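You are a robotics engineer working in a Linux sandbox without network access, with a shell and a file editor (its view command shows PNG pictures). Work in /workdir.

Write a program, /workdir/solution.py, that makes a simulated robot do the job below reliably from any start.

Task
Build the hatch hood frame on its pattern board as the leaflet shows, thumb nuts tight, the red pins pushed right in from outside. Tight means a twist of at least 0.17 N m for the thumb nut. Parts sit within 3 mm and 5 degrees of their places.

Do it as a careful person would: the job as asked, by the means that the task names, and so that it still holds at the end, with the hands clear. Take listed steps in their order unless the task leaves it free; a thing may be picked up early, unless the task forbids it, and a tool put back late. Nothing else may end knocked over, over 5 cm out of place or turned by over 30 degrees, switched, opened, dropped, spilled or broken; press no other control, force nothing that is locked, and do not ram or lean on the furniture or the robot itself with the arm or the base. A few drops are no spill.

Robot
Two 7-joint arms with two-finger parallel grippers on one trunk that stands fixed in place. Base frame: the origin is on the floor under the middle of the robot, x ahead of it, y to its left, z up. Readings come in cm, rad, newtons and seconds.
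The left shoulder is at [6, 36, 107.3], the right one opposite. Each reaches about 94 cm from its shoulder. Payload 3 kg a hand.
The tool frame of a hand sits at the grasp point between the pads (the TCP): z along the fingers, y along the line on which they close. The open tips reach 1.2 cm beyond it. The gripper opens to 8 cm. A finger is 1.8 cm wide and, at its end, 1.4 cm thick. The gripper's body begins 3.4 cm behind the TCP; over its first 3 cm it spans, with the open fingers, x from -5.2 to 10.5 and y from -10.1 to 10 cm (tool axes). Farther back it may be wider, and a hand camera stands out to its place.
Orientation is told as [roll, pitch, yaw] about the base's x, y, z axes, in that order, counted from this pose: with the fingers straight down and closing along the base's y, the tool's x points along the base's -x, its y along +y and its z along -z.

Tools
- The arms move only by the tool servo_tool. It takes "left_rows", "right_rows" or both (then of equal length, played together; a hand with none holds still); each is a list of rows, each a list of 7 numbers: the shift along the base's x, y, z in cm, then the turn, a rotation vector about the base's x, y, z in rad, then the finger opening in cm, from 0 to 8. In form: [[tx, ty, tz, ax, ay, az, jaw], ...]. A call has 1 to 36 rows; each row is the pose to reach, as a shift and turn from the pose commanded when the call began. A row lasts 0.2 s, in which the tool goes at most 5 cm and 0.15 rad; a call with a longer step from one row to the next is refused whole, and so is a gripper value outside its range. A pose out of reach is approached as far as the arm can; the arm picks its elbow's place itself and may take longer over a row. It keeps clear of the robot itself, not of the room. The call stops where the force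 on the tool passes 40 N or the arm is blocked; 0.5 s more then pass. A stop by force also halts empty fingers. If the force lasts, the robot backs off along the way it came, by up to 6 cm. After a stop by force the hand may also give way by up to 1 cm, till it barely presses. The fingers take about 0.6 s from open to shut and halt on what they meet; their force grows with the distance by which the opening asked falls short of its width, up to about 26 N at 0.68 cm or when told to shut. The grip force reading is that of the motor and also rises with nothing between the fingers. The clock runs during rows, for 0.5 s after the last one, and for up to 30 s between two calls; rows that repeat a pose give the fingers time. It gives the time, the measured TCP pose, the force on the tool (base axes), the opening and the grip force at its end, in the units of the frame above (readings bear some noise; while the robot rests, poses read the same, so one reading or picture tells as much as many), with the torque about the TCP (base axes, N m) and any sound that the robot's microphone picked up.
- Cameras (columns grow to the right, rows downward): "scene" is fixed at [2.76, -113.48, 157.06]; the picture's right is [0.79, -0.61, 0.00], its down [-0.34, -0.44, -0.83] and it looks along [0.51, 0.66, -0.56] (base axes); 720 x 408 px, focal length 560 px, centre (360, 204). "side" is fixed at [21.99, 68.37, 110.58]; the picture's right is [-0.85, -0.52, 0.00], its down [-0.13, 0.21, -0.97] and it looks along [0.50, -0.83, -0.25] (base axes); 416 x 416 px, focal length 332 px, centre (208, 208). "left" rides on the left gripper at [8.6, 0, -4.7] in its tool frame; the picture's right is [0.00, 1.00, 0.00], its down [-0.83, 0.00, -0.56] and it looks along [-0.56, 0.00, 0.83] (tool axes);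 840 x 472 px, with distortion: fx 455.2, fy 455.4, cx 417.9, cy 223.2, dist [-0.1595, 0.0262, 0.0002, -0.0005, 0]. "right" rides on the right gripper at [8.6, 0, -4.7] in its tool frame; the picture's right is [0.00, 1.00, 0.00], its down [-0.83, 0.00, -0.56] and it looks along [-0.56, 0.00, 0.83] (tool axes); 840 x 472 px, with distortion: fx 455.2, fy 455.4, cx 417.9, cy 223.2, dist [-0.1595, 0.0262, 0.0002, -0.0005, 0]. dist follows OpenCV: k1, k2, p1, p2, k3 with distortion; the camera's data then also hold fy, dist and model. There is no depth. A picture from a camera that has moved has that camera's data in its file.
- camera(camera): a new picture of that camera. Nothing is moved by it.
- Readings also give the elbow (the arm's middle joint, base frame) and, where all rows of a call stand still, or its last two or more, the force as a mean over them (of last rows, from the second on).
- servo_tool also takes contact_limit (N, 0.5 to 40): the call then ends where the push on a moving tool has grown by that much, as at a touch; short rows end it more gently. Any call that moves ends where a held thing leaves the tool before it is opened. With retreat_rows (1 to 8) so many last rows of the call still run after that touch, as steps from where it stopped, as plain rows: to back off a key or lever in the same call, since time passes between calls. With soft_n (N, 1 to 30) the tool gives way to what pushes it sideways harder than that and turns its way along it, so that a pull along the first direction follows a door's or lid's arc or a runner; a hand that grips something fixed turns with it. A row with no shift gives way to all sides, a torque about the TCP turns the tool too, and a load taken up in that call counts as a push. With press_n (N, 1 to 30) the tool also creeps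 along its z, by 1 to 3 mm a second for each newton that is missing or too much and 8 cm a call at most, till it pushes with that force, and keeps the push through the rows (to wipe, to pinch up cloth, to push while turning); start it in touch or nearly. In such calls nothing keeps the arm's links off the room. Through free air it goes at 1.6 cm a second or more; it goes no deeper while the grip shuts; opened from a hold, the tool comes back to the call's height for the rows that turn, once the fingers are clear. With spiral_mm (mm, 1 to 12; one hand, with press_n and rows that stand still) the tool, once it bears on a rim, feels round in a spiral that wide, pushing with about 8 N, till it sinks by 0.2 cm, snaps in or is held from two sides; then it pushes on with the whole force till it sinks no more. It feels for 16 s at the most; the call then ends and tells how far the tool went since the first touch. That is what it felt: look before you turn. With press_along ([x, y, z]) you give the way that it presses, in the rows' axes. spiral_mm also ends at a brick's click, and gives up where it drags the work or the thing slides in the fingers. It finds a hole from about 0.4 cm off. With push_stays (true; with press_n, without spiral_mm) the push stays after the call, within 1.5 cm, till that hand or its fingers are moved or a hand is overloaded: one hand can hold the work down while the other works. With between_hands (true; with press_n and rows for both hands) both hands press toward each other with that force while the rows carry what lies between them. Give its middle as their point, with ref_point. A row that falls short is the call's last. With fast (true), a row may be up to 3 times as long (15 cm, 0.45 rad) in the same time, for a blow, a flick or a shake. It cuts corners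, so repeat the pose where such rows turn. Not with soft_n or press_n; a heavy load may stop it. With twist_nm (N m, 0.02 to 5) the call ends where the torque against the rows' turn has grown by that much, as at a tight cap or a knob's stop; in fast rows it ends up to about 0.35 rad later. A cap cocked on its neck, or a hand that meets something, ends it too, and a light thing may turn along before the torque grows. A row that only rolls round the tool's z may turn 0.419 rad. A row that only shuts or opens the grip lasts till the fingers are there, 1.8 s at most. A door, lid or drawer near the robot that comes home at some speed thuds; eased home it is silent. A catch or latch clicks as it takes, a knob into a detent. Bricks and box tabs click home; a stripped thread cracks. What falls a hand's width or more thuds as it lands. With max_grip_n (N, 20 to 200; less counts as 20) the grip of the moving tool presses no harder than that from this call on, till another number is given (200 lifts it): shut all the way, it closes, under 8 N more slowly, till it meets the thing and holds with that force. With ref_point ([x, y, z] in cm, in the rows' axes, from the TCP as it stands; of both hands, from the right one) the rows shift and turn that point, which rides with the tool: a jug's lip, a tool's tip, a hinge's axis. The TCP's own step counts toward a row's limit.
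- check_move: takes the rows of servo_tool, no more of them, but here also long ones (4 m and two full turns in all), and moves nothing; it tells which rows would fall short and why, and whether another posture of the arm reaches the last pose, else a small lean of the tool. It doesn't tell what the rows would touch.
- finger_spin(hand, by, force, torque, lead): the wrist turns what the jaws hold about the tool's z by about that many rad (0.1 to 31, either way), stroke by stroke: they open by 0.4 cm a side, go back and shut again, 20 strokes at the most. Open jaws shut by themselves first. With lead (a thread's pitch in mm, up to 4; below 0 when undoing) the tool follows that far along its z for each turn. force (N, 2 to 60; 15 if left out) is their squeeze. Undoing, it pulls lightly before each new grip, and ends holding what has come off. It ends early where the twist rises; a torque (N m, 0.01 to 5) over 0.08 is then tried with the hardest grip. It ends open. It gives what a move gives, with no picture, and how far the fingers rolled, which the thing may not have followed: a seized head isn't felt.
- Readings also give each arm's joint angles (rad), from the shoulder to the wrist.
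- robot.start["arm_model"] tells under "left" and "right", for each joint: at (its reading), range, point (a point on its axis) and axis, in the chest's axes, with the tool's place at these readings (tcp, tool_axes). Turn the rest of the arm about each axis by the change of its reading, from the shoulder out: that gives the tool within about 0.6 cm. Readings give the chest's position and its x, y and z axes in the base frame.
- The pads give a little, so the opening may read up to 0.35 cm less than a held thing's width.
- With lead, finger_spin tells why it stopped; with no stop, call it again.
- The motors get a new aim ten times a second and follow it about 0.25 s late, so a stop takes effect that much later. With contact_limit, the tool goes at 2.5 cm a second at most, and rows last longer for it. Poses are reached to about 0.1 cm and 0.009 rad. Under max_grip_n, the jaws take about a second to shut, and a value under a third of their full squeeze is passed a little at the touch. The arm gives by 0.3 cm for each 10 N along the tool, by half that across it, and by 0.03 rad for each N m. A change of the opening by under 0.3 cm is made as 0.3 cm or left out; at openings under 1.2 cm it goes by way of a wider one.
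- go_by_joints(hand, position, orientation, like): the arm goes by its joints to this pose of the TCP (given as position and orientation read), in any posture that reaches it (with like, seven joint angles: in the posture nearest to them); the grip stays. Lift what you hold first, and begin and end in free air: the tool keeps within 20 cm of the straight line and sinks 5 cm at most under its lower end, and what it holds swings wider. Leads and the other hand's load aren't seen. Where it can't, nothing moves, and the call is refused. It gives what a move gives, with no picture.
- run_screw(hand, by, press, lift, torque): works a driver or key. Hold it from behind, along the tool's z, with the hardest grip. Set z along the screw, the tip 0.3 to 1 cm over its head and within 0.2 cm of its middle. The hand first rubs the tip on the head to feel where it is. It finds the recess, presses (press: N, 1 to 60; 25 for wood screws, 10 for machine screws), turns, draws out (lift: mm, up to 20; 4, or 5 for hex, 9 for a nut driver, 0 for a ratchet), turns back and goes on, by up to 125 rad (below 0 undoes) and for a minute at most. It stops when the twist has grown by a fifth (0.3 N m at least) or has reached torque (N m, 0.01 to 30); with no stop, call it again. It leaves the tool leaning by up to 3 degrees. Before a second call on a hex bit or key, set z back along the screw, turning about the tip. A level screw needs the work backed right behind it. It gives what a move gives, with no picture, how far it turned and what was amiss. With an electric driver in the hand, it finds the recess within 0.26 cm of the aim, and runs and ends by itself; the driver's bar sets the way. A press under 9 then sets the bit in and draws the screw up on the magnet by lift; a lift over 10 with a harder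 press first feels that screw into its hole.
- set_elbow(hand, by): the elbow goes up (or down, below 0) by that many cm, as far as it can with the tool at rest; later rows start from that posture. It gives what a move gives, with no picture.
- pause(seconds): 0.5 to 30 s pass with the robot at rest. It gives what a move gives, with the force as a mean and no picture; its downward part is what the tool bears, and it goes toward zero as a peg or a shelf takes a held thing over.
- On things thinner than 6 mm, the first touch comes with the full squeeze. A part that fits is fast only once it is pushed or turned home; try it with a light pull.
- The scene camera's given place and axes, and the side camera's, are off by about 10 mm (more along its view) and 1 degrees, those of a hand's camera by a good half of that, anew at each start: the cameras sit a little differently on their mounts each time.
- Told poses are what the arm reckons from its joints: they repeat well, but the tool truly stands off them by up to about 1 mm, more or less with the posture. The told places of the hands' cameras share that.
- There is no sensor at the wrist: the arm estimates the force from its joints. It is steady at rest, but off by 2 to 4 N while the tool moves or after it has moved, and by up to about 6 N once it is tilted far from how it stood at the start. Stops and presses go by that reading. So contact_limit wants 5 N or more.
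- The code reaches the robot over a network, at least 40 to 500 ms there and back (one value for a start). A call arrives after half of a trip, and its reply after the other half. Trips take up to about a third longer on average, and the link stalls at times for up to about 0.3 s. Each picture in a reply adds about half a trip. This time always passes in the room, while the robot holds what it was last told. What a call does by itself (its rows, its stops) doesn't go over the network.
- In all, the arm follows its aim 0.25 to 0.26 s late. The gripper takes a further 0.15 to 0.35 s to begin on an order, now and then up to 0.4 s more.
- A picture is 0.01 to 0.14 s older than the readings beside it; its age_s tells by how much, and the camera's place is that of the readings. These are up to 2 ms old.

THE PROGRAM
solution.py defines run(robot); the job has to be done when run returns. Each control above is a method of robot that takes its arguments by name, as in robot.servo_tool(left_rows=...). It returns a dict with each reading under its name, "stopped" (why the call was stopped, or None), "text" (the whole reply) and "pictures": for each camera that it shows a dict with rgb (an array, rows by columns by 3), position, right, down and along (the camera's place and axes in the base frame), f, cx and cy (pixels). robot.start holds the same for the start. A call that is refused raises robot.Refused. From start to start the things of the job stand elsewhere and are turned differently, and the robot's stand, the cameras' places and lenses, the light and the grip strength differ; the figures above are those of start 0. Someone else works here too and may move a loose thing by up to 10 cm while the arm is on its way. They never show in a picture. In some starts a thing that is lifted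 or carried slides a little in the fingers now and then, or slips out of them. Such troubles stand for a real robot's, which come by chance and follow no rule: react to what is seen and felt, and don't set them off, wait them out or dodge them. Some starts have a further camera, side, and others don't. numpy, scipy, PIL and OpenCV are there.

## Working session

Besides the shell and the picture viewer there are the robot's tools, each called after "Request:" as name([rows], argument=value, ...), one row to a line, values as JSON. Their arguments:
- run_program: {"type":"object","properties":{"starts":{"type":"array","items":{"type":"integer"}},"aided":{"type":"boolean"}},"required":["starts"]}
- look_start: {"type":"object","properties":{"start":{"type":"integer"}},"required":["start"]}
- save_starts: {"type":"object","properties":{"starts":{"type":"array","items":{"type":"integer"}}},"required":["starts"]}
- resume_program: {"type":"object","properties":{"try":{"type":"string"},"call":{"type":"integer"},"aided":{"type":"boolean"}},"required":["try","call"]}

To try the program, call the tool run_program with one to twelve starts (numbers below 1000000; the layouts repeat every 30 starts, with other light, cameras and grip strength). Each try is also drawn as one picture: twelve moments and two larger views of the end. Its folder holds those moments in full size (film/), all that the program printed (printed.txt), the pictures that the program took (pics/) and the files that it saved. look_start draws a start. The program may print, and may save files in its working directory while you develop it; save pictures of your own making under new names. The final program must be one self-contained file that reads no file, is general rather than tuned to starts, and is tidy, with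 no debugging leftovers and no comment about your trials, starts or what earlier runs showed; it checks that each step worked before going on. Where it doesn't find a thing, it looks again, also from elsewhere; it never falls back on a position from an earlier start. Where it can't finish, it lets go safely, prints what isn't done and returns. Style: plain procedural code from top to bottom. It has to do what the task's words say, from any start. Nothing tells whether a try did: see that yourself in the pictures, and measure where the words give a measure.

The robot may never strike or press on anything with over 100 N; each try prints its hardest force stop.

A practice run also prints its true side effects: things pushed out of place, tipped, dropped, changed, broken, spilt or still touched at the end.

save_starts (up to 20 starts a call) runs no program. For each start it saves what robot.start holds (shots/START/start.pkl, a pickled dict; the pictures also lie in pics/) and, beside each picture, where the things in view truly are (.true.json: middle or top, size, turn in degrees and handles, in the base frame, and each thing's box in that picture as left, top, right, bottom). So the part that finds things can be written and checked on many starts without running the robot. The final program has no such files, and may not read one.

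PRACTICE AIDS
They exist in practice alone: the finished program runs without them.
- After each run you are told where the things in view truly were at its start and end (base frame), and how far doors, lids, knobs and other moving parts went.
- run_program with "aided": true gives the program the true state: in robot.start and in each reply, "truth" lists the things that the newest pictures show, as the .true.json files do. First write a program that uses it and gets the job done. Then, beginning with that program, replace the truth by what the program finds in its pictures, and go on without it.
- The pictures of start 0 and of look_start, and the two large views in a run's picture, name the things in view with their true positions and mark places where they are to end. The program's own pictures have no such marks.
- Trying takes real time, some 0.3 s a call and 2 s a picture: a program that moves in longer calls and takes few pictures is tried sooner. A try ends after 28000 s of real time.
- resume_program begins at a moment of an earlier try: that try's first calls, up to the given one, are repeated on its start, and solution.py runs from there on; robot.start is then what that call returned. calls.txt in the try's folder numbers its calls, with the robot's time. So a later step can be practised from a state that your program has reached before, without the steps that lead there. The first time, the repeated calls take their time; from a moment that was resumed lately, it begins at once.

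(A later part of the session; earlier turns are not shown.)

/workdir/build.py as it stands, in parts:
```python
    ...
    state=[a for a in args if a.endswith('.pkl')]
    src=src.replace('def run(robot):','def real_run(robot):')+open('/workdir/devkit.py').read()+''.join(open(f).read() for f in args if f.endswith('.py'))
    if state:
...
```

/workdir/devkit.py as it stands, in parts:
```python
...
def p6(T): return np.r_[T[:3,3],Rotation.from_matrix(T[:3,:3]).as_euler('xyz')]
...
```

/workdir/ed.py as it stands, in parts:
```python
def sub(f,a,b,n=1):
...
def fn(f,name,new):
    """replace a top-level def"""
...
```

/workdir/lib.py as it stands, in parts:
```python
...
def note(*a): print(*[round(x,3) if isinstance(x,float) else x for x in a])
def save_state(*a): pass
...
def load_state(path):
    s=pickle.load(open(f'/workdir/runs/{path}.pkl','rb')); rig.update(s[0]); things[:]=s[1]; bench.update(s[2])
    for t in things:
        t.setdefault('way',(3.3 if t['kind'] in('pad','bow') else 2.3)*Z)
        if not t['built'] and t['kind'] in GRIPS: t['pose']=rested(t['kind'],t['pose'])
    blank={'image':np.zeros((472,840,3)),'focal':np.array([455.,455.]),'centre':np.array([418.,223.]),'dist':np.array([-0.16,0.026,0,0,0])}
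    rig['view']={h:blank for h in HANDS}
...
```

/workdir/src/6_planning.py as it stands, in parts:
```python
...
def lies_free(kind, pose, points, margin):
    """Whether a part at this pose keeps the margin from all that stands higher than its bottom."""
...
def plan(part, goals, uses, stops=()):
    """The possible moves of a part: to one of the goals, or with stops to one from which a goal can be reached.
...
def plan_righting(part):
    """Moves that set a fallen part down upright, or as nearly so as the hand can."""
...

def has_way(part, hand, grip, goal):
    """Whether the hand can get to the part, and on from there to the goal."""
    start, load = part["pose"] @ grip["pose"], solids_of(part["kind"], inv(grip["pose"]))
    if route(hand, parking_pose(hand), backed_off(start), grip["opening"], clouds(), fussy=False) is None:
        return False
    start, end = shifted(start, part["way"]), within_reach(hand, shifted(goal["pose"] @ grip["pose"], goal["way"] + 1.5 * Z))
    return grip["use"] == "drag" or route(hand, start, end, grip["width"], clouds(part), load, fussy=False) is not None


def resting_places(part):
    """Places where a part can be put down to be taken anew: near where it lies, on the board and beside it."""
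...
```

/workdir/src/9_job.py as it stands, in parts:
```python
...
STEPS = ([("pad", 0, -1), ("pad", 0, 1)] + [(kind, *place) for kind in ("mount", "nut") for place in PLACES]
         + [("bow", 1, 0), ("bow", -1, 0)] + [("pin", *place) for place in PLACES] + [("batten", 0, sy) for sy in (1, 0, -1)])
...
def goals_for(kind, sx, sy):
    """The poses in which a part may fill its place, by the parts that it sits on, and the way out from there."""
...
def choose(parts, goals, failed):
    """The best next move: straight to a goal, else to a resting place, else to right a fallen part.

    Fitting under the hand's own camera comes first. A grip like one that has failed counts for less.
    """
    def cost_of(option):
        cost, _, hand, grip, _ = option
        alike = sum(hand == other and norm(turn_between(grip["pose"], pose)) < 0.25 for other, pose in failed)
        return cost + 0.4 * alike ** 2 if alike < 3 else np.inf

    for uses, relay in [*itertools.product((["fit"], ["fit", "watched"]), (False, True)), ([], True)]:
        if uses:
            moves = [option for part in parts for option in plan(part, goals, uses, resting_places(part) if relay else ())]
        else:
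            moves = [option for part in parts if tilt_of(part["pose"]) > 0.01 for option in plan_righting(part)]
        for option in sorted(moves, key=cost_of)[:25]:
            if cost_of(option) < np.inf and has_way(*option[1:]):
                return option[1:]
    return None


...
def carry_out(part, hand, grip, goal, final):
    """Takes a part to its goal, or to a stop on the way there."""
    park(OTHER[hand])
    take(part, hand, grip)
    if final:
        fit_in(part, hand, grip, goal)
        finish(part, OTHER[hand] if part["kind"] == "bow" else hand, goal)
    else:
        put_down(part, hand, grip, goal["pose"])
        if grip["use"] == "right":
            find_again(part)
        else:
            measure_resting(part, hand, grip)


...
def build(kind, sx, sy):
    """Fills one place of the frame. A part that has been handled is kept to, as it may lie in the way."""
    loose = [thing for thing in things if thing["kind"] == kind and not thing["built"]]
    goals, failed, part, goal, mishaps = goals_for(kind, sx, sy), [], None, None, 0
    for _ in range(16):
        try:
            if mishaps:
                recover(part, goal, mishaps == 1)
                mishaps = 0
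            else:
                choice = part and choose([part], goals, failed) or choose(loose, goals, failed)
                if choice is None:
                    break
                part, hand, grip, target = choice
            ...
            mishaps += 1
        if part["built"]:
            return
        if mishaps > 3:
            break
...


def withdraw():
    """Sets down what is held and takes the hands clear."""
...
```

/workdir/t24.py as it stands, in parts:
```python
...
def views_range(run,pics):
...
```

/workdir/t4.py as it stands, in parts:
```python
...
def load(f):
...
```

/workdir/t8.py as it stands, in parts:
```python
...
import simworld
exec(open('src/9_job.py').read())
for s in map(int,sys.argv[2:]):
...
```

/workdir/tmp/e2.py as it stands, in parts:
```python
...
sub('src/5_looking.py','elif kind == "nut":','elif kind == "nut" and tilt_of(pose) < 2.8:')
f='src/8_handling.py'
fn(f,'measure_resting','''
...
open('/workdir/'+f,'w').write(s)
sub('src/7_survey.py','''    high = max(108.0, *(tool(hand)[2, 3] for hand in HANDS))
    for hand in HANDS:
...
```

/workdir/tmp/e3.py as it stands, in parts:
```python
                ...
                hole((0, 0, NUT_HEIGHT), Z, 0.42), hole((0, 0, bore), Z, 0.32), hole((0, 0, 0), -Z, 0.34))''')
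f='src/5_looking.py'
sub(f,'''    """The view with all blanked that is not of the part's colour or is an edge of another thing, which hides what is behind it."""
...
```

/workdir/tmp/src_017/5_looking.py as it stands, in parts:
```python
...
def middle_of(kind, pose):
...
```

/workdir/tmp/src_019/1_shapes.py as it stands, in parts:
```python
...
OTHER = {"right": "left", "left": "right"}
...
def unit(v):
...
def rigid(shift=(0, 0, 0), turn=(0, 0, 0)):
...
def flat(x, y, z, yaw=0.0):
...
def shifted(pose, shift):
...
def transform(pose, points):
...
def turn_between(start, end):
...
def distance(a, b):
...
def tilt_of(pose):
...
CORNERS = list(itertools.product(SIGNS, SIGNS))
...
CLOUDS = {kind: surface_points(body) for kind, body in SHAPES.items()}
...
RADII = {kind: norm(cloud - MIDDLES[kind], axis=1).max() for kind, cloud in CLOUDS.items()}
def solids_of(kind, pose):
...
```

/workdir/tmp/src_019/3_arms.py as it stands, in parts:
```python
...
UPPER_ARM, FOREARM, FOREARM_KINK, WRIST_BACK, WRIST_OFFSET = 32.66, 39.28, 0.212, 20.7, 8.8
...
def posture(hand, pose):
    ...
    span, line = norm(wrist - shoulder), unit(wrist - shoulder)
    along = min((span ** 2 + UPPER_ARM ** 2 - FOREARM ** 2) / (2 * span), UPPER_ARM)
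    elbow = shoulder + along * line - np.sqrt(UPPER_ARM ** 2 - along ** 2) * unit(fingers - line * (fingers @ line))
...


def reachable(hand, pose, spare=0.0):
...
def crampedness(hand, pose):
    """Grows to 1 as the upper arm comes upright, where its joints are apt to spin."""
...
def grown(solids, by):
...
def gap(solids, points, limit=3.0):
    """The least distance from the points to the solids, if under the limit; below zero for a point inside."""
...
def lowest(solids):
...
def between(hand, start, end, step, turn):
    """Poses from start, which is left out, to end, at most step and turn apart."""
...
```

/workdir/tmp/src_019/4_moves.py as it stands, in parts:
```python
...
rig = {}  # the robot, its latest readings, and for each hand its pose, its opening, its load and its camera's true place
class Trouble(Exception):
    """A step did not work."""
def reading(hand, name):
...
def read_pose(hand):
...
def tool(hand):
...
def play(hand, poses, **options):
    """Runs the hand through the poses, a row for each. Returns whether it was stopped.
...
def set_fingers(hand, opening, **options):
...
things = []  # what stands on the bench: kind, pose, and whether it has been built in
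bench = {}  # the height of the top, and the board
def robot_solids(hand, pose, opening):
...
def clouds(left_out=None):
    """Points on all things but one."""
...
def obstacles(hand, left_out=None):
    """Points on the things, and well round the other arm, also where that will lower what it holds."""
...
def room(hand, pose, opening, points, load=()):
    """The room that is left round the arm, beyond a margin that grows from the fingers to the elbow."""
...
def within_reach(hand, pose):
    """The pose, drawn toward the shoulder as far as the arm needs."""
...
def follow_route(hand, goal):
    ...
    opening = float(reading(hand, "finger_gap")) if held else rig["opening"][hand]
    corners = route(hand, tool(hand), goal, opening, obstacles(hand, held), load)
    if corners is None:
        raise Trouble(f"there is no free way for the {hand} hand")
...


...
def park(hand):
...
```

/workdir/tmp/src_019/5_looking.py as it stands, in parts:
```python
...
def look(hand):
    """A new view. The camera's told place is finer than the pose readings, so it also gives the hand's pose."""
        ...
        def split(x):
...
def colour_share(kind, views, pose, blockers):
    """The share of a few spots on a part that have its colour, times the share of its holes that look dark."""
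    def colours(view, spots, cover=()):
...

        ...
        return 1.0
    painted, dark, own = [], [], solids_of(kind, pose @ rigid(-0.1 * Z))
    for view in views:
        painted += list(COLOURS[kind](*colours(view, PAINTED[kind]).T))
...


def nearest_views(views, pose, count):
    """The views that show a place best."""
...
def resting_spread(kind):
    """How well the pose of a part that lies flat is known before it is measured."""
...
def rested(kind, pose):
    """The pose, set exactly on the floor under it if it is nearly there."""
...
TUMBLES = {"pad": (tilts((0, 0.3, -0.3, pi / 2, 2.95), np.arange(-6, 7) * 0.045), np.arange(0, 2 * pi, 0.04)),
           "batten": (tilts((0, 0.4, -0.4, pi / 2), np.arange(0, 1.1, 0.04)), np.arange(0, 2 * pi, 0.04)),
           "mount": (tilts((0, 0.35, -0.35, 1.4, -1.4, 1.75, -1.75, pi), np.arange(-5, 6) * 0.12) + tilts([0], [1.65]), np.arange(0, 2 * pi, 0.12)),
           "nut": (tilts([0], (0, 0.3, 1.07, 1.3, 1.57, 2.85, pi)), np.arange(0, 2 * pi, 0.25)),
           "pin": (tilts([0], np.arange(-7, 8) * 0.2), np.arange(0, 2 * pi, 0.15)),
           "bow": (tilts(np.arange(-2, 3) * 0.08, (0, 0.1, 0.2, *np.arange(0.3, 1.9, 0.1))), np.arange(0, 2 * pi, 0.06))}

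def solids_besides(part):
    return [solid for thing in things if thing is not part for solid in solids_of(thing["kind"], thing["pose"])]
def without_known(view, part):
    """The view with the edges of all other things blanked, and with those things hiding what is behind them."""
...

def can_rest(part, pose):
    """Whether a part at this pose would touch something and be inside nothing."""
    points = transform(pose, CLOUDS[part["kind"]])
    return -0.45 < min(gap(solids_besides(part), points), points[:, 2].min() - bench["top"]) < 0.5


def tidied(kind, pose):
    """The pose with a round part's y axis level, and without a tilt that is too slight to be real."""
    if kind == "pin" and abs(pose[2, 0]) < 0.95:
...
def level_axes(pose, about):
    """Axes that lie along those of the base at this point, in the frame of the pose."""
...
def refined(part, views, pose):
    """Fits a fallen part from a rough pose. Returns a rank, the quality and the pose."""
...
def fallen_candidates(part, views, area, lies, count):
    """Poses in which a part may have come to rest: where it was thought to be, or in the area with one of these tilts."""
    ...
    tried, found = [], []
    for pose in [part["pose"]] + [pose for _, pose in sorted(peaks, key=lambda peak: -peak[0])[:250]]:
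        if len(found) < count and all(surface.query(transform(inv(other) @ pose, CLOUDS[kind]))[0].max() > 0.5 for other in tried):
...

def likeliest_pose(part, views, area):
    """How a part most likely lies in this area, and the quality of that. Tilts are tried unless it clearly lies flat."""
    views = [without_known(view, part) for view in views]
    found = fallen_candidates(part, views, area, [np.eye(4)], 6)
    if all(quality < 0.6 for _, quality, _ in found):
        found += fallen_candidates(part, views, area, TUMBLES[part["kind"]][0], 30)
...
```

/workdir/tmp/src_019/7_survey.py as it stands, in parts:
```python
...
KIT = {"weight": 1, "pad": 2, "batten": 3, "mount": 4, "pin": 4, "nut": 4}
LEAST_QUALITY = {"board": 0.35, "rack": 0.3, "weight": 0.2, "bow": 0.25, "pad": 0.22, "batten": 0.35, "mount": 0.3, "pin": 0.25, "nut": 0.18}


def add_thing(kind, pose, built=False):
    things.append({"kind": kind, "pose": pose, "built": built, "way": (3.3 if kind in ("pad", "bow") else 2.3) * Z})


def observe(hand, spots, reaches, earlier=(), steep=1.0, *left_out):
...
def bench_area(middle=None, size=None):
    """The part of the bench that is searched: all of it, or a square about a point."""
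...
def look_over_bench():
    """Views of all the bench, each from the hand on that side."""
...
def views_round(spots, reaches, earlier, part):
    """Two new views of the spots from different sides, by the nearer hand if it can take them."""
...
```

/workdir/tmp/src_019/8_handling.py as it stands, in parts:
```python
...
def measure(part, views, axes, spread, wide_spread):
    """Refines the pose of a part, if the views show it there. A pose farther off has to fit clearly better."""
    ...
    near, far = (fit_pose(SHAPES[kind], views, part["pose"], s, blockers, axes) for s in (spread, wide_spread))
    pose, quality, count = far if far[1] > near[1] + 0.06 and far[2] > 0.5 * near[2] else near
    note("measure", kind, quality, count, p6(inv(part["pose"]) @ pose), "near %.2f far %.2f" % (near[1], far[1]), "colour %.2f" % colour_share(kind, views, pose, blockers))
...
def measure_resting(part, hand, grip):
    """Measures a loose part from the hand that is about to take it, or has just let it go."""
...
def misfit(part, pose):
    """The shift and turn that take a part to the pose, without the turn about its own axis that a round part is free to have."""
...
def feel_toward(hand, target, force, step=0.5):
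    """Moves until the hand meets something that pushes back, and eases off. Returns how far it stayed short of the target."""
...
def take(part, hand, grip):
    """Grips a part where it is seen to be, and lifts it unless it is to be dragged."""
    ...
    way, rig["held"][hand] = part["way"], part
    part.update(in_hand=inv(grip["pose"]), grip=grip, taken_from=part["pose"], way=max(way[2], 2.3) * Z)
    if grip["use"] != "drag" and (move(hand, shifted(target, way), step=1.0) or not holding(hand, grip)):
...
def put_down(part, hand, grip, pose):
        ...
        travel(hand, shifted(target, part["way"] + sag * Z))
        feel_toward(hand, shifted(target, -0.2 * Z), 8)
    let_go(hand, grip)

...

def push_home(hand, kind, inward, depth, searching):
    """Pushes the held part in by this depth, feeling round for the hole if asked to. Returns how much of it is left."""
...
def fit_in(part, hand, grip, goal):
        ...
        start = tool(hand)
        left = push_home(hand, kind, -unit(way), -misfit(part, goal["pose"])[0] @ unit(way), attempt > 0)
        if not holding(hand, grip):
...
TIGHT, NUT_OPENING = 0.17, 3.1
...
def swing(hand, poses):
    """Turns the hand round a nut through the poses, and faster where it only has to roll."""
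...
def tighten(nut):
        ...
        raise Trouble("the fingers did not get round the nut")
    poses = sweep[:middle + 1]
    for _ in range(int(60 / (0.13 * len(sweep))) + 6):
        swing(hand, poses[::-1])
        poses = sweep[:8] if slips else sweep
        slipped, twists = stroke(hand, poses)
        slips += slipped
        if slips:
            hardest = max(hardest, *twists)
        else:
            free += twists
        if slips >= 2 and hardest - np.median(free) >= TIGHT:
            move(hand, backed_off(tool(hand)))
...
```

```bash
cd /workdir && cat > t34.py <<'E'
import glob,re,numpy as np,sys,collections
np.set_printoptions(suppress=True,precision=2,linewidth=220)
D=collections.defaultdict(list)
for f in sorted(sum([glob.glob(f'runs/{r}*/notes.txt') for r in sys.argv[1:]],[])):
    ctx='rest'
    for l in open(f):
        w=l.split()
        if len(w)<5: continue
        if w[3]=='=====plan': ctx='rest'
        if w[3]=='shut': ctx='held'
        if w[3]=='seated': ctx='built'
        if w[3]=='measure': D[w[4],ctx].append(float(w[5]))
for k in sorted(D):
    v=np.sort(D[k]); print(k,len(v),'lowest',v[:8],'median %.2f'%np.median(v))
E
python t34.py 020 016; cat t28.py t29.py
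```

```text
('batten', 'built') 21 lowest [0.65 0.68 0.68 0.7  0.71 0.72 0.72 0.73] median 0.74
('batten', 'held') 99 lowest [0.12 0.12 0.12 0.12 0.13 0.14 0.58 0.63] median 0.71
('batten', 'rest') 28 lowest [0.88 0.88 0.88 0.89 0.89 0.89 0.95 0.96] median 0.97
('bow', 'built') 16 lowest [0.54 0.54 0.54 0.55 0.56 0.56 0.57 0.57] median 0.58
('bow', 'held') 173 lowest [0.45 0.47 0.48 0.48 0.48 0.5  0.5  0.5 ] median 0.56
('bow', 'rest') 36 lowest [0.38 0.41 0.42 0.43 0.44 0.45 0.46 0.47] median 0.56
('mount', 'built') 39 lowest [0.54 0.55 0.56 0.58 0.59 0.61 0.61 0.61] median 0.64
('mount', 'held') 337 lowest [0.   0.   0.12 0.16 0.16 0.22 0.27 0.42] median 0.63
('mount', 'rest') 127 lowest [0.01 0.04 0.25 0.52 0.55 0.55 0.55 0.56] median 0.65
('nut', 'built') 35 lowest [0.42 0.43 0.44 0.44 0.46 0.46 0.46 0.47] median 0.48
('nut', 'held') 325 lowest [0.22 0.24 0.24 0.25 0.27 0.27 0.28 0.29] median 0.46
('nut', 'rest') 68 lowest [0.04 0.46 0.47 0.48 0.48 0.49 0.49 0.49] median 0.55
('pad', 'built') 20 lowest [0.44 0.47 0.49 0.5  0.51 0.53 0.53 0.54] median 0.56
('pad', 'held') 242 lowest [0.39 0.4  0.4  0.41 0.43 0.43 0.43 0.44] median 0.62
('pad', 'rest') 74 lowest [0.2  0.35 0.44 0.6  0.64 0.67 0.68 0.69] median 0.78
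('pin', 'built') 31 lowest [0.49 0.5  0.52 0.53 0.53 0.54 0.55 0.55] median 0.58
('pin', 'held') 156 lowest [0.37 0.42 0.45 0.45 0.47 0.48 0.49 0.51] median 0.60
('pin', 'rest') 53 lowest [0.46 0.49 0.5  0.51 0.52 0.53 0.53 0.53] median 0.60
from lib import *
import time,sys
def lying(kind,xy,roll,pitch,yaw):
    pose=flat(*xy,0,yaw)@rigid(turn=pitch*Y)@rigid(turn=roll*X)@rigid(-MIDDLES[kind])
    return shifted(pose,(floor_under(np.r_[xy,0])-lowest(solids_of(kind,pose)))*Z)
CASES={'nut':('s6',('nut',1,1),[(0,1.3),(0,pi/2),(0,pi)]),
 'mount':('s2',('mount',1,1),[(1.5,0),(-1.5,0),(pi,0.5),(0,1.65)]),
 'bow':('s10',('bow',1,0),[(0,1.55)]),
 'pad':('s0',('pad',0,-1),[(pi/2,0),(2.95,0)]),
 'batten':('s14',('batten',0,1),[(pi/2,0)]),
 'pin':('s12',('pin',1,1),[(0,-pi/2)]),}
rng=np.random.default_rng(1)
for kind in sys.argv[1].split(','):
    st,step,lies=CASES[kind]
    for roll,pitch in lies:
      for xy in ([(73,-11),(60,12)] if kind not in('bow','pad','batten') else [(72,-11),(74,14)] if kind!='batten' else [(72,14)]):
        for yaw in (0.3,2.0,-2.4):
            load_state('015_start4/'+st)
            part=[t for t in things if t['kind']==kind and not t['built']][0]
            if kind in('pad','batten'): yaw=0.1 if yaw>0 else pi
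            part['pose']=lying(kind,xy,roll,pitch,yaw)
            if not lies_free(kind,part['pose'],clouds(part),0.2): print(kind,xy,yaw,'not free'); continue
            goals=goals_for(*step); t=time.time(); ch=choose([part],goals,[])
            o='%s roll %.1f pitch %.1f at %s yaw %.1f: '%(kind,roll,pitch,xy,yaw)
            if ch:
                _,h,g,goal=ch; o+='%s %s take-z %s put-z %s new tilt %.2f fall %.2f'%(h,g['use'],(part['pose']@g['pose'])[:3,2].round(2),(goal['pose']@g['pose'])[:3,2].round(2),tilt_of(goal['pose']),lowest(solids_of(kind,goal['pose']))-floor_under(middle_of(kind,goal['pose'])))
            else: o+='NONE'
            print(o,'%.0fs'%(time.time()-t),flush=True)
from t24 import *
run='020_start23'; load_state(run+'/t508'); part=rig['held']['right']
V=views_range(run,[85,86,87,88]); pose=flat(69.871,-29.745,73.872,-2.956)
W=[without_known(v,part) for v in V]; ims=[]
for v,w in zip(V,W):
    p,q,n=fit_pose(SHAPES['mount'],[w],pose,[.2,.2,.05,0,0,.05],solids_near(pose,part)); print(q,n,p6(p),colour_share('mount',[w],pose,[]))
    ims.append(overlay(w,SHAPES['mount'],pose,3,30))
print(refined(part,W,pose)[:2])
mont(ims,'tmp/m.png',4)
```

```bash
cd /workdir && cp -r src tmp/src_020 && cat > /tmp/e1.py <<'E'
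import sys; sys.path.insert(0,'/workdir')
from ed import sub, fn
sub('src/3_arms.py',"along = min((span ** 2 + UPPER_ARM ** 2 - FOREARM ** 2) / (2 * span), UPPER_ARM)","along = max(-UPPER_ARM, min((span ** 2 + UPPER_ARM ** 2 - FOREARM ** 2) / (2 * span), UPPER_ARM))")

# low carrying
fn('src/4_moves.py','route','''
def route(hand, start, goal, opening, points, load=(), fussy=True, low=False):
    """The corners of a free way from start to goal, or None.

    If fussy, it is the best one for length and room. If low, it keeps near the bench, so that a dropped load won't roll far.
    """
    ends = [(pose, room(hand, pose, opening, points, load)) for pose in (start, goal)]
    known = {}

    def tightness(pose):
        key = pose.round(3).tobytes()
        if key not in known:
            left = room(hand, pose, opening, points, load) if reachable(hand, pose, -0.6) else -np.inf
            needed = min(0.3, *(min(there, 0.2) - 0.2 + 0.03 * distance(pose, end) for end, there in ends))
            height, safe_height = pose[2, 3] - bench["top"], min(8.0, *(0.5 * distance(pose, end) for end, _ in ends))
            cost = max(0.0, 1.2 - left) ** 2 + 0.02 * (2 * height if low else max(0.0, safe_height - height))
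            known[key] = np.inf if left < needed else cost + 0.05 * crampedness(hand, pose)
        return known[key]

    def cost_of(way, limit):
        cost = 0.04 * sum(map(distance, way, way[1:]))
        for a, b in zip(way, way[1:]):
            for pose in between(hand, a, b, 1.5, 0.12) if cost < limit and not np.allclose(a, b) else ():
                cost += tightness(pose) if cost < limit else 0
        return cost

    def at_height(pose, height):
        return within_reach(hand, shifted(pose, (height - pose[2, 3]) * Z))

    def exits(pose):
        sideways = [shifted(pose, 7 * side) for side in (-X, X, -Y, Y)]
        return [pose, *sorted(sideways, key=lambda out: cost_of([pose, out, at_height(out, out[2, 3] + 12)], np.inf))[:2]]

    ways, (bottom, top) = [[start, goal]], sorted((start[2, 3], goal[2, 3]))
    for first, last, lift in itertools.product(exits(start), exits(goal), (0, 1.5, 3, 5, 7.5, 11, 15, 19, 24)):
        if top + lift < bench["top"] + 42:
            ways.append([start, first, at_height(first, top + lift), at_height(last, top + lift), last, goal])
    line = between(hand, start, goal, 1.5, 0.12)
    for share, lift in itertools.product((0.2, 0.35, 0.5, 0.65, 0.8), (0, 1.3, 2.5) if low else ()):
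        foot = at_height(line[int(share * len(line))], bottom + lift)
        ways += [[start, at_height(start, bottom + lift), foot, *steep, goal] for steep in ([], [at_height(foot, top)])]
    least, best = np.inf, None
    for way in sorted(ways, key=lambda way: sum(map(distance, way, way[1:]))):
        cost = cost_of(way, least)
        if cost < least:
            least, best = cost - 0.2 if fussy else 0, way[1:]
    return best
''')
sub('src/4_moves.py',"obstacles(hand, held), load)\n","obstacles(hand, held), load, low=bool(held) and held[\"kind\"] == \"nut\")\n")

# lifts
sub('src/7_survey.py','''def add_thing(kind, pose, built=False):
    things.append({"kind": kind, "pose": pose, "built": built, "way": (3.3 if kind in ("pad", "bow") else 2.3) * Z})
''','''def add_thing(kind, pose, built=False):
    """A thing also holds the way by which it is lifted, and the poses that are tried first when it has to be found again."""
    things.append({"kind": kind, "pose": pose, "built": built, "way": LIFTS.get(kind, 2.3) * Z, "hints": []})
''')
sub('src/7_survey.py','''"pin": 0.25, "nut": 0.18}
''','''"pin": 0.25, "nut": 0.18}
GOOD_QUALITY = {"bow": 0.36, "pad": 0.5, "batten": 0.55, "mount": 0.42, "pin": 0.36, "nut": 0.36}
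LIFTS = {"pad": 3.3, "bow": 3.3, "nut": 1.1}
''')
sub('src/8_handling.py','way=max(way[2], 2.3) * Z)','way=LIFTS.get(kind, 2.3) * Z)')

# finding again
sub('src/5_looking.py','''    painted, dark, own = [], [], solids_of(kind, pose @ rigid(-0.1 * Z))
''','''    pegs = [(at, half, is_round) for at, half, is_round in solids_besides(None) if is_round and half[0] < 0.29]
    painted, dark, own = [], [], solids_of(kind, pose @ rigid(-0.1 * Z)) + grown(pegs, 0.15)
''')
sub('src/5_looking.py','times the share of its holes that look dark.','times the share of its empty holes that look dark.')
fn('src/5_looking.py','can_rest','''
def can_rest(part, pose):
    """Whether a part at this pose would touch something, and be inside nothing that it could not have pushed aside."""
    points = transform(pose, CLOUDS[part["kind"]])
    height = points[:, 2].min() - bench["top"]
    fixed = [solid for thing in things if not is_loose(thing) for solid in solids_of(thing["kind"], thing["pose"])]
    return min(gap(fixed, points), height) > -0.45 and min(gap(solids_besides(part), points), height) < 0.5
''')
sub('src/5_looking.py','''def solids_besides(part):''','''def is_loose(thing):
    return thing["kind"] in TUMBLES and not thing["built"]


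def solids_besides(part):''')
sub('src/5_looking.py','for pose in [part["pose"]] + [pose','for pose in [part["pose"], *part["hints"]] + [pose')
sub('src/5_looking.py','''def likeliest_pose(part, views, area):
    """How a part most likely lies in this area, and the quality of that. Tilts are tried unless it clearly lies flat."""
    views = [without_known(view, part) for view in views]
    found = fallen_candidates(part, views, area, [np.eye(4)], 6)
    if all(quality < 0.6 for _, quality, _ in found):''','''def likeliest_pose(part, views, area, tilted=True):
    """How a part most likely lies in this area, and the quality of that. Tilts are tried unless it clearly lies flat."""
    views = [without_known(view, part) for view in views]
    found = fallen_candidates(part, views, area, [np.eye(4)], 7)
    if tilted and all(quality < 0.6 for _, quality, _ in found):''')
fn('src/7_survey.py','find_again','''
def check_neighbours(part, views):
    """Finds the loose parts round a part anew if they are not where they were, as it may have pushed them."""
    points = transform(part["pose"], CLOUDS[part["kind"]])
    for other in things:
        kind, pose = other["kind"], other["pose"]
        if other is not part and is_loose(other) and gap(solids_of(kind, pose), points, 6) < 6:
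            best = [without_known(view, other) for view in nearest_views(views, rigid(middle_of(kind, pose)), 4)]
            _, quality, seen = refined(other, best, pose)
            if quality < GOOD_QUALITY[kind]:
                quality, seen = likeliest_pose(other, views, bench_area(middle_of(kind, pose), RADII[kind] + 7), tilted=False)
            note("neighbour", kind, quality, p6(pose), p6(seen if quality else np.eye(4)))
            if quality > GOOD_QUALITY[kind]:
                other["pose"] = tidied(kind, seen)


def find_again(part):
    """Looks for a part that is not where it was thought to be: first near there, and then ever farther off.

    What is found has to bear a closer look. Returns the hand that took that look.
    """
    kind, radius, last, views = part["kind"], RADII[part["kind"]], part["pose"], []
    spot = middle_of(kind, last) * (1, 1, 0) + bench["top"] * Z
    for size, demand in ((12, 1.0), (22, 0.9), (99, 0.8)):
        square = [spot + 0.4 * (size + radius) * np.array([sx, sy, 0]) for sx, sy in CORNERS]
        views += views_round(square, (25, 31, 37, 42), views, part) if size < 99 else look_over_bench()
        quality, pose = likeliest_pose(part, views, bench_area(spot, size + radius))
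        if quality > 0.7 * LEAST_QUALITY[kind]:
            part["pose"] = pose
            spots = transform(pose, CLOUDS[kind][np.linspace(0, len(CLOUDS[kind]) - 1, 12).astype(int)])
            close = views_round(spots, 15 + radius + np.array([0, 5, 10, 16]), [], part)
            views += close
            quality, pose = likeliest_pose(part, views, bench_area(middle_of(kind, pose), radius + 3))
            note("found", kind, quality, p6(pose if quality else np.eye(4)))
            if close and quality > demand * GOOD_QUALITY[kind]:
                part["pose"] = tidied(kind, pose)
                check_neighbours(part, views)
                return close[-1]["hand"]
            part["pose"] = last
    raise Trouble(f"a {kind} was lost")
''')

# handling
sub('src/8_handling.py','pose, quality, count = far if far[1] > near[1] + 0.06 and far[2] > 0.5 * near[2] else near',
 'pose, quality, count = far if far[1] > near[1] + (0.06 if far[2] > 0.5 * near[2] else 0.3) and far[2] > 30 else near')
fn('src/8_handling.py','measure_resting','''
def sees_resting(part, hand, grip):
    """Measures a loose part from the hand that is about to take it, or has just let it go."""
    kind, pose = part["kind"], part["pose"]
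    spread = resting_spread(kind) if tilt_of(pose) < 0.01 else np.array([0.2, 0.2, 0.1, *[0.1 / RADII[kind]] * 3])
    seen = measure(part, [look(hand)], level_axes(pose, (pose @ grip["pose"])[:3, 3]), spread, spread * (4, 4, 1, 1, 1, 4))
    part["pose"] = rested(kind, part["pose"])
    return seen
''')
sub('src/8_handling.py','''    measure_resting(part, hand, grip)
    target =''','''    if not sees_resting(part, hand, grip):
        raise Trouble(f"the {kind} is not where it was")
    target =''')
sub('src/8_handling.py','''        feel_toward(hand, shifted(target, -0.2 * Z), 8)
''','''        tips = lowest(robot_solids(hand, target, grip["opening"])[:6]) - lowest(solids_of(kind, pose))
        feel_toward(hand, shifted(target, -np.clip(tips - 0.1, 0, 0.2) * Z), 8)
''')
fn('src/8_handling.py','push_home','''
def rub(hand, across):
    """Rubs the held part lightly to and fro on what has stopped it, so that it drops in where it fits."""
    start = tool(hand)
    play(hand, [shifted(start, (0.2 + 0.3 * t) * np.sin(4 * pi * t) * across - (0.08 + 0.25 * t) * Z) for t in np.arange(1, 37) / 36])


def push_home(part, hand, goal, searching):
    """Pushes the held part in, feeling round for the hole if asked to. Returns how far it stayed short."""
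    kind, inward = part["kind"], -unit(goal["way"])
    start, depth = tool(hand), misfit(part, goal["pose"])[0] @ inward
    bottom = shifted(start, (depth + 0.15) * inward)
    left = feel_toward(hand, bottom, 10, 0.4) - 0.15
    for _ in range(2 if kind == "bow" else 0):
        if left > 0.3:
            rub(hand, goal["pose"][:3, 1 if left > 1.4 else 0])
            note("rubbed", reading(hand, "position"), reading(hand, "wrist_force"), reading(hand, "ft_torque"))
            left = feel_toward(hand, bottom, 10, 0.4) - 0.15
    if left > 0.3 and searching and kind != "bow":
        play(hand, [tool(hand)] * 3, press_n=10, spiral_mm=3, press_along=inward.tolist())
        rig["pose"][hand] = read_pose(hand)
        left = depth - (tool(hand) - start)[:3, 3] @ inward
        note("spiral", left)
    if kind == "pin" and left < 1.5:
        left = feel_toward(hand, shifted(tool(hand), (left + 1.0) * inward), 30, 0.2) - 1.0
    note("pushed", left)
    return left
''')
sub('src/8_handling.py','left = push_home(hand, kind, -unit(way), -misfit(part, goal["pose"])[0] @ unit(way), attempt > 0)','left = push_home(part, hand, goal, attempt > 0)')
fn('src/8_handling.py','stroke','''
def stroke(hand, poses, probing):
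    """Grips the nut, turns it and lets go. Returns the gaps and twists that were read near the end, or all along if probing."""
    gaps, twists = [set_fingers(hand, 0.0, max_grip_n=30)], []
    for phase in np.split(np.array(poses), np.arange(2 if probing else len(poses) - 4, len(poses), 2)):
        swing(hand, list(phase))
        gaps.append(float(reading(hand, "finger_gap")))
        twists.append(float(reading(hand, "ft_torque")[2]))
    note("stroke", gaps, twists, reading(hand, "wrist_force"), reading(hand, "grasp_force"))
    set_fingers(hand, NUT_OPENING)
    return gaps, twists
''')
sub('src/8_handling.py','''    poses = sweep[:middle + 1]
''','''    poses, probing = sweep[:middle + 1], False
''')
sub('src/8_handling.py','''        poses = sweep[:8] if slips else sweep
        slipped, twists = stroke(hand, poses)
        slips += slipped
        if slips:
            hardest = max(hardest, *twists)
        else:
            free += twists
''','''        poses = sweep[:12] if probing else sweep
        gaps, twists = stroke(hand, poses, probing)
        slips += any(later > earlier + 0.05 for earlier, later in itertools.combinations(gaps, 2))
        probing = slips > 0 or np.ptp(gaps) > 0.08
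        if slips:
            hardest = max(hardest, *twists)
        elif not probing:
            free += twists
''')
sub('src/8_handling.py','range(int(60 / (0.13 * len(sweep))) + 6)','range(int(60 / (0.13 * len(sweep))) + 10)')

# job
sub('src/9_job.py','''        if grip["use"] == "right":
            find_again(part)
        else:
            measure_resting(part, hand, grip)
''','''        if grip["use"] == "right" or not sees_resting(part, hand, grip):
            find_again(part)
''')
sub('src/9_job.py','''    park(OTHER[hand])
    take(part, hand, grip)
''','''    part["hints"] = [part["pose"], goal["pose"]]
    park(OTHER[hand])
    take(part, hand, grip)
''')
fn('src/9_job.py','choose','''
def best_move(moves, failed):
    """The cheapest move for which there is a way, or None. A grip like one that has failed counts for less."""
    def cost_of(option):
        cost, _, hand, grip, _ = option
        alike = sum(hand == other and norm(turn_between(grip["pose"], pose)) < 0.25 for other, pose in failed)
        return cost + 0.4 * alike ** 2 if alike < 3 else np.inf

    return next((option[1:] for option in sorted(moves, key=cost_of)[:25] if cost_of(option) < np.inf and has_way(*option[1:])), None)


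def choose(parts, goals, failed):
    """The next move: straight to a goal, else to a resting place, else to right a fallen part. The hand's own camera comes first."""
    for uses, relay in itertools.product((["fit"], ["fit", "watched"]), (False, True)):
        choice = best_move([move for part in parts for move in plan(part, goals, uses, resting_places(part) if relay else ())], failed)
        if choice:
            return choice
    return best_move([move for part in parts if tilt_of(part["pose"]) > 0.01 for move in plan_righting(part)], failed)
''')
sub('src/9_job.py','''                choice = part and choose([part], goals, failed) or choose(loose, goals, failed)
''','''                choice = (choose([one for one in loose if one is part], goals, failed) or choose(loose, goals, failed)
                          or best_move([move for one in loose for move in plan_clearing(one)], failed))
''')
sub('src/9_job.py','''        if part["built"]:
            return''','''        if part and part["built"]:
            return''')
sub('src/6_planning.py','''def has_way(''','''def plan_clearing(part):
    """Moves that take a loose neighbour of a part well away from it. The nearest neighbour costs least."""
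    points, moves = transform(part["pose"], CLOUDS[part["kind"]]), []
    for other in things:
        kind, apart = other["kind"], gap(solids_of(other["kind"], other["pose"]), points, 5)
        if other is not part and is_loose(other) and apart < (5 if kind in ("mount", "bow") else 3):
            others = clouds(other)
            stops = [stop for stop in resting_places(other)
                     if lies_free(kind, stop["pose"], others, 1.5) and lies_free(kind, stop["pose"], points, 2.9)]
            moves += [(cost + 3 * apart, *move) for cost, *move in plan(other, stops, ["fit", "watched", "shift"])]
    return moves


def has_way(''')
E
python /tmp/e1.py && grep -n "move for\|\*move" src/*.py
```

```text
src/6_planning.py:187:            moves += [(cost + 3 * apart, *move) for cost, *move in plan(other, stops, ["fit", "watched", "shift"])]
src/9_job.py:43:    """The cheapest move for which there is a way, or None. A grip like one that has failed counts for less."""
src/9_job.py:55:        choice = best_move([move for part in parts for move in plan(part, goals, uses, resting_places(part) if relay else ())], failed)
src/9_job.py:58:    return best_move([move for part in parts if tilt_of(part["pose"]) > 0.01 for move in plan_righting(part)], failed)
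src/9_job.py:132:                          or best_move([move for one in loose for move in plan_clearing(one)], failed))
```

```bash
cd /workdir && cat > /tmp/e2.py <<'E'
import sys; sys.path.insert(0,'/workdir')
from ed import sub, fn
sub('src/6_planning.py','[(cost + 3 * apart, *move) for cost, *move in plan','[(cost + 3 * apart, *rest) for cost, *rest in plan')
sub('src/9_job.py','''        choice = best_move([move for part in parts for move in plan(part, goals, uses, resting_places(part) if relay else ())], failed)
        if choice:''','''        moves = [option for part in parts for option in plan(part, goals, uses, resting_places(part) if relay else ())]
        if choice := best_move(moves, failed):''')
sub('src/9_job.py','[move for part in parts if tilt_of(part["pose"]) > 0.01 for move in plan_righting(part)]','[option for part in parts if tilt_of(part["pose"]) > 0.01 for option in plan_righting(part)]')
sub('src/9_job.py','[move for one in loose for move in plan_clearing(one)]','[option for one in loose for option in plan_clearing(one)]')
for f in ('devkit.py','lib.py'):
    sub(f,"        t.setdefault('way',","        t.setdefault('hints',[])\n        if t['kind']=='nut': t['way']=LIFTS['nut']*Z\n        t.setdefault('way',")
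E
python /tmp/e2.py; grep -n "measure_resting" src/*.py; export OMP_NUM_THREADS=1 OPENBLAS_NUM_THREADS=1; nproc
cat > t35.py <<'E'
from t24 import *
t=time.time()
load_state('020_start21/s15'); loose=[x for x in things if x['kind']=='pin' and not x['built']]
for x in things:
    if is_loose(x): print(x['kind'],p6(x['pose']))
ch=best_move([o for one in loose for o in plan_clearing(one)],[]); print(time.time()-t)
other,h,g,stop=ch; print(other['kind'],h,g['use'],p6(other['pose']),p6(stop['pose']))
other['pose']=stop['pose']; ch=choose(loose,goals_for('pin',-1,-1),[]); print(ch and (ch[1],ch[2]['use'],p6(ch[3]['pose'])),time.time()-t)
E
python t35.py
cat > t36.py <<'E'
from t24 import *
run='020_start23'; load_state(run+'/t508'); part=rig['held']['right']; rig['held']['right']=None
part['pose']=tool('right')@part['in_hand']; t=time.time()
V=views_range(run,[85,86,87,88])
q,pose=likeliest_pose(part,V,bench_area(middle_of('mount',part['pose']),12+RADII['mount'])); print(q,p6(pose),time.time()-t)
part['pose']=tidied('mount',pose); check_neighbours(part,V); print(time.time()-t)
L=pickle.load(open(f'runs/{run}/log.pkl','rb'))
for x in L[241][2]['truth']: print(x['name'],x['centre'],x.get('yaw'))
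E
python t36.py | grep -v cand
```

```text
1
batten [ 79.861 -44.077  74.04    0.      0.     -0.023]
batten [ 74.435 -32.388  74.04    0.      0.      0.137]
batten [ 73.789 -38.578  74.04    0.      0.     -0.04 ]
pin [ 67.139 -41.682  74.78    0.      0.      0.704]
4.3924384117126465
batten right fit [ 79.861 -44.077  74.04    0.      0.     -0.023] [ 70.861 -49.077  74.04    0.      0.     -0.023]
('right', 'fit', array([ 65.048, -24.958,  78.64 ,   0.4  ,   0.   ,   1.582])) 4.716069221496582
0.6091336914400488 [ 69.886 -29.749  73.848   0.     -0.003  -2.957] 2.790346145629883
neighbour batten 0.799 [ 75.899 -32.534  73.872   0.      0.     -0.007] [ 75.868 -32.951  73.878  -0.002   0.001   0.037]
neighbour pin 0.424 [ 59.486 -23.945  74.612   0.      0.     -1.592] [ 59.53  -23.827  74.605   0.015  -0.     -1.613]
neighbour pin 0.505 [ 56.324 -31.204  74.612   0.      0.      1.401] [ 56.346 -31.076  74.614  -0.004   0.006   1.399]
3.7057955265045166
teak pad [75.8, -23.9, 76.2] -90.0
teak pad [75.7, 2.0, 76.2] -90.0
deck mount [67.4, -30.2, 75.6] 101.0
quick pin [56.4, -15.0, 74.7] 159.0
deck mount [84.2, 1.9, 78.0] -91.0
quick pin [59.6, -23.8, 74.7] 177.0
deck mount [67.2, 2.0, 78.0] 90.0
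quick pin [56.5, -31.2, 74.7] 170.0
deck mount [84.3, -24.0, 78.0] -90.0
quick pin [61.0, -36.5, 74.7] 179.0
hood bow [74.0, 32.1, 83.6] 0.0
hood bow [74.0, 24.9, 83.6] 0.0
roof batten [76.0, -32.8, 74.5] -87.0
roof batten [78.8, -38.7, 74.5] 89.0
roof batten [76.2, -41.6, 74.5] -96.0
thumb nut [56.2, 13.5, 75.0] -171.0
```

```bash
cd /workdir && cat > exp/one.py <<'E'
def dev_run(robot):
    load_state(robot)
    k=sum(t['built'] for t in things)-1
    build(*STEPS[k]); save_state('s%d'%(k+1))
    withdraw()
E
python build.py exp/one.py runs/020_start20/s11.pkl
```

```text
resume at call (757,)
2100 lines
```

Request:
resume_program(try="020_start20", call=757, aided=true)

```text
start 20: the program ran to its end; ended at 1991 s after 105 calls; force stops 0; side effects: none; picture: runs/021_start20/film.png
truly, at the start (base frame, cm): teak pad middle [73.6, 11.3, 75.0], turned -94.0 degrees; teak pad middle [74.0, 18.0, 75.0], turned -90.0 degrees; deck mount middle [68.8, -49.1, 75.6], turned -98.0 degrees; quick pin middle [57.8, -14.7, 74.7], turned 170.0 degrees; deck mount middle [71.6, -55.3, 75.6], turned -71.0 degrees; quick pin middle [57.1, -23.6, 74.7], turned -172.0 degrees; deck mount middle [85.9, -49.0, 75.6], turned -58.0 degrees; quick pin middle [56.9, -30.8, 74.7], turned 155.0 degrees; deck mount middle [57.8, -48.5, 75.6], turned -39.0 degrees; quick pin middle [57.0, -39.6, 74.7], turned -179.0 degrees; hood bow middle [74.0, 32.1, 83.6], turned 0.0 degrees; hood bow middle [74.0, 24.9, 83.6], turned 0.0 degrees; roof batten middle [73.9, -33.4, 74.5], turned -92.0 degrees; roof batten middle [79.7, -38.1, 74.5], turned -89.0 degrees; roof batten middle [76.0, -42.8, 74.5], turned -90.0 degrees; thumb nut middle [56.9, 15.5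, 75.0], turned -42.0 degrees
truly, at the end (base frame, cm): teak pad middle [75.8, -24.0, 76.2], turned -90.0 degrees; teak pad middle [75.7, 2.0, 76.2], turned -90.0 degrees; deck mount middle [67.2, 1.9, 78.0], turned 90.0 degrees; quick pin middle [57.8, -14.7, 74.7], turned 170.0 degrees; deck mount middle [84.3, -24.0, 78.0], turned -90.0 degrees; quick pin middle [57.1, -23.6, 74.7], turned -172.0 degrees; deck mount middle [67.2, -23.9, 78.0], turned 90.0 degrees; quick pin middle [56.9, -30.8, 74.7], turned 155.0 degrees; deck mount middle [84.3, 2.0, 78.0], turned -90.0 degrees; quick pin middle [57.0, -39.6, 74.7], turned -179.0 degrees; hood bow middle [86.8, -11.0, 85.7], turned -90.0 degrees; hood bow middle [72.7, 23.8, 85.4], turned 0.0 degrees; roof batten middle [73.9, -33.4, 74.5], turned -92.0 degrees; roof batten middle [79.7, -38.1, 74.5], turned -89.0 degrees; roof batten middle [76.0, -42.8, 74.5], turned -90.0 degrees; thumb nut middle [70.0, 2.0, 77.9], turned -65.0 degrees
Trying again, as the bow did not go in.
The bow can't be put back: the left hand was stopped on its way.
Trying again, as the left hand was stopped on its way.
Trying again, as the left hand was stopped on its way.
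Trying again, as the left hand was stopped on its way.
CRASH Trouble('no way was found to fit a bow')
```

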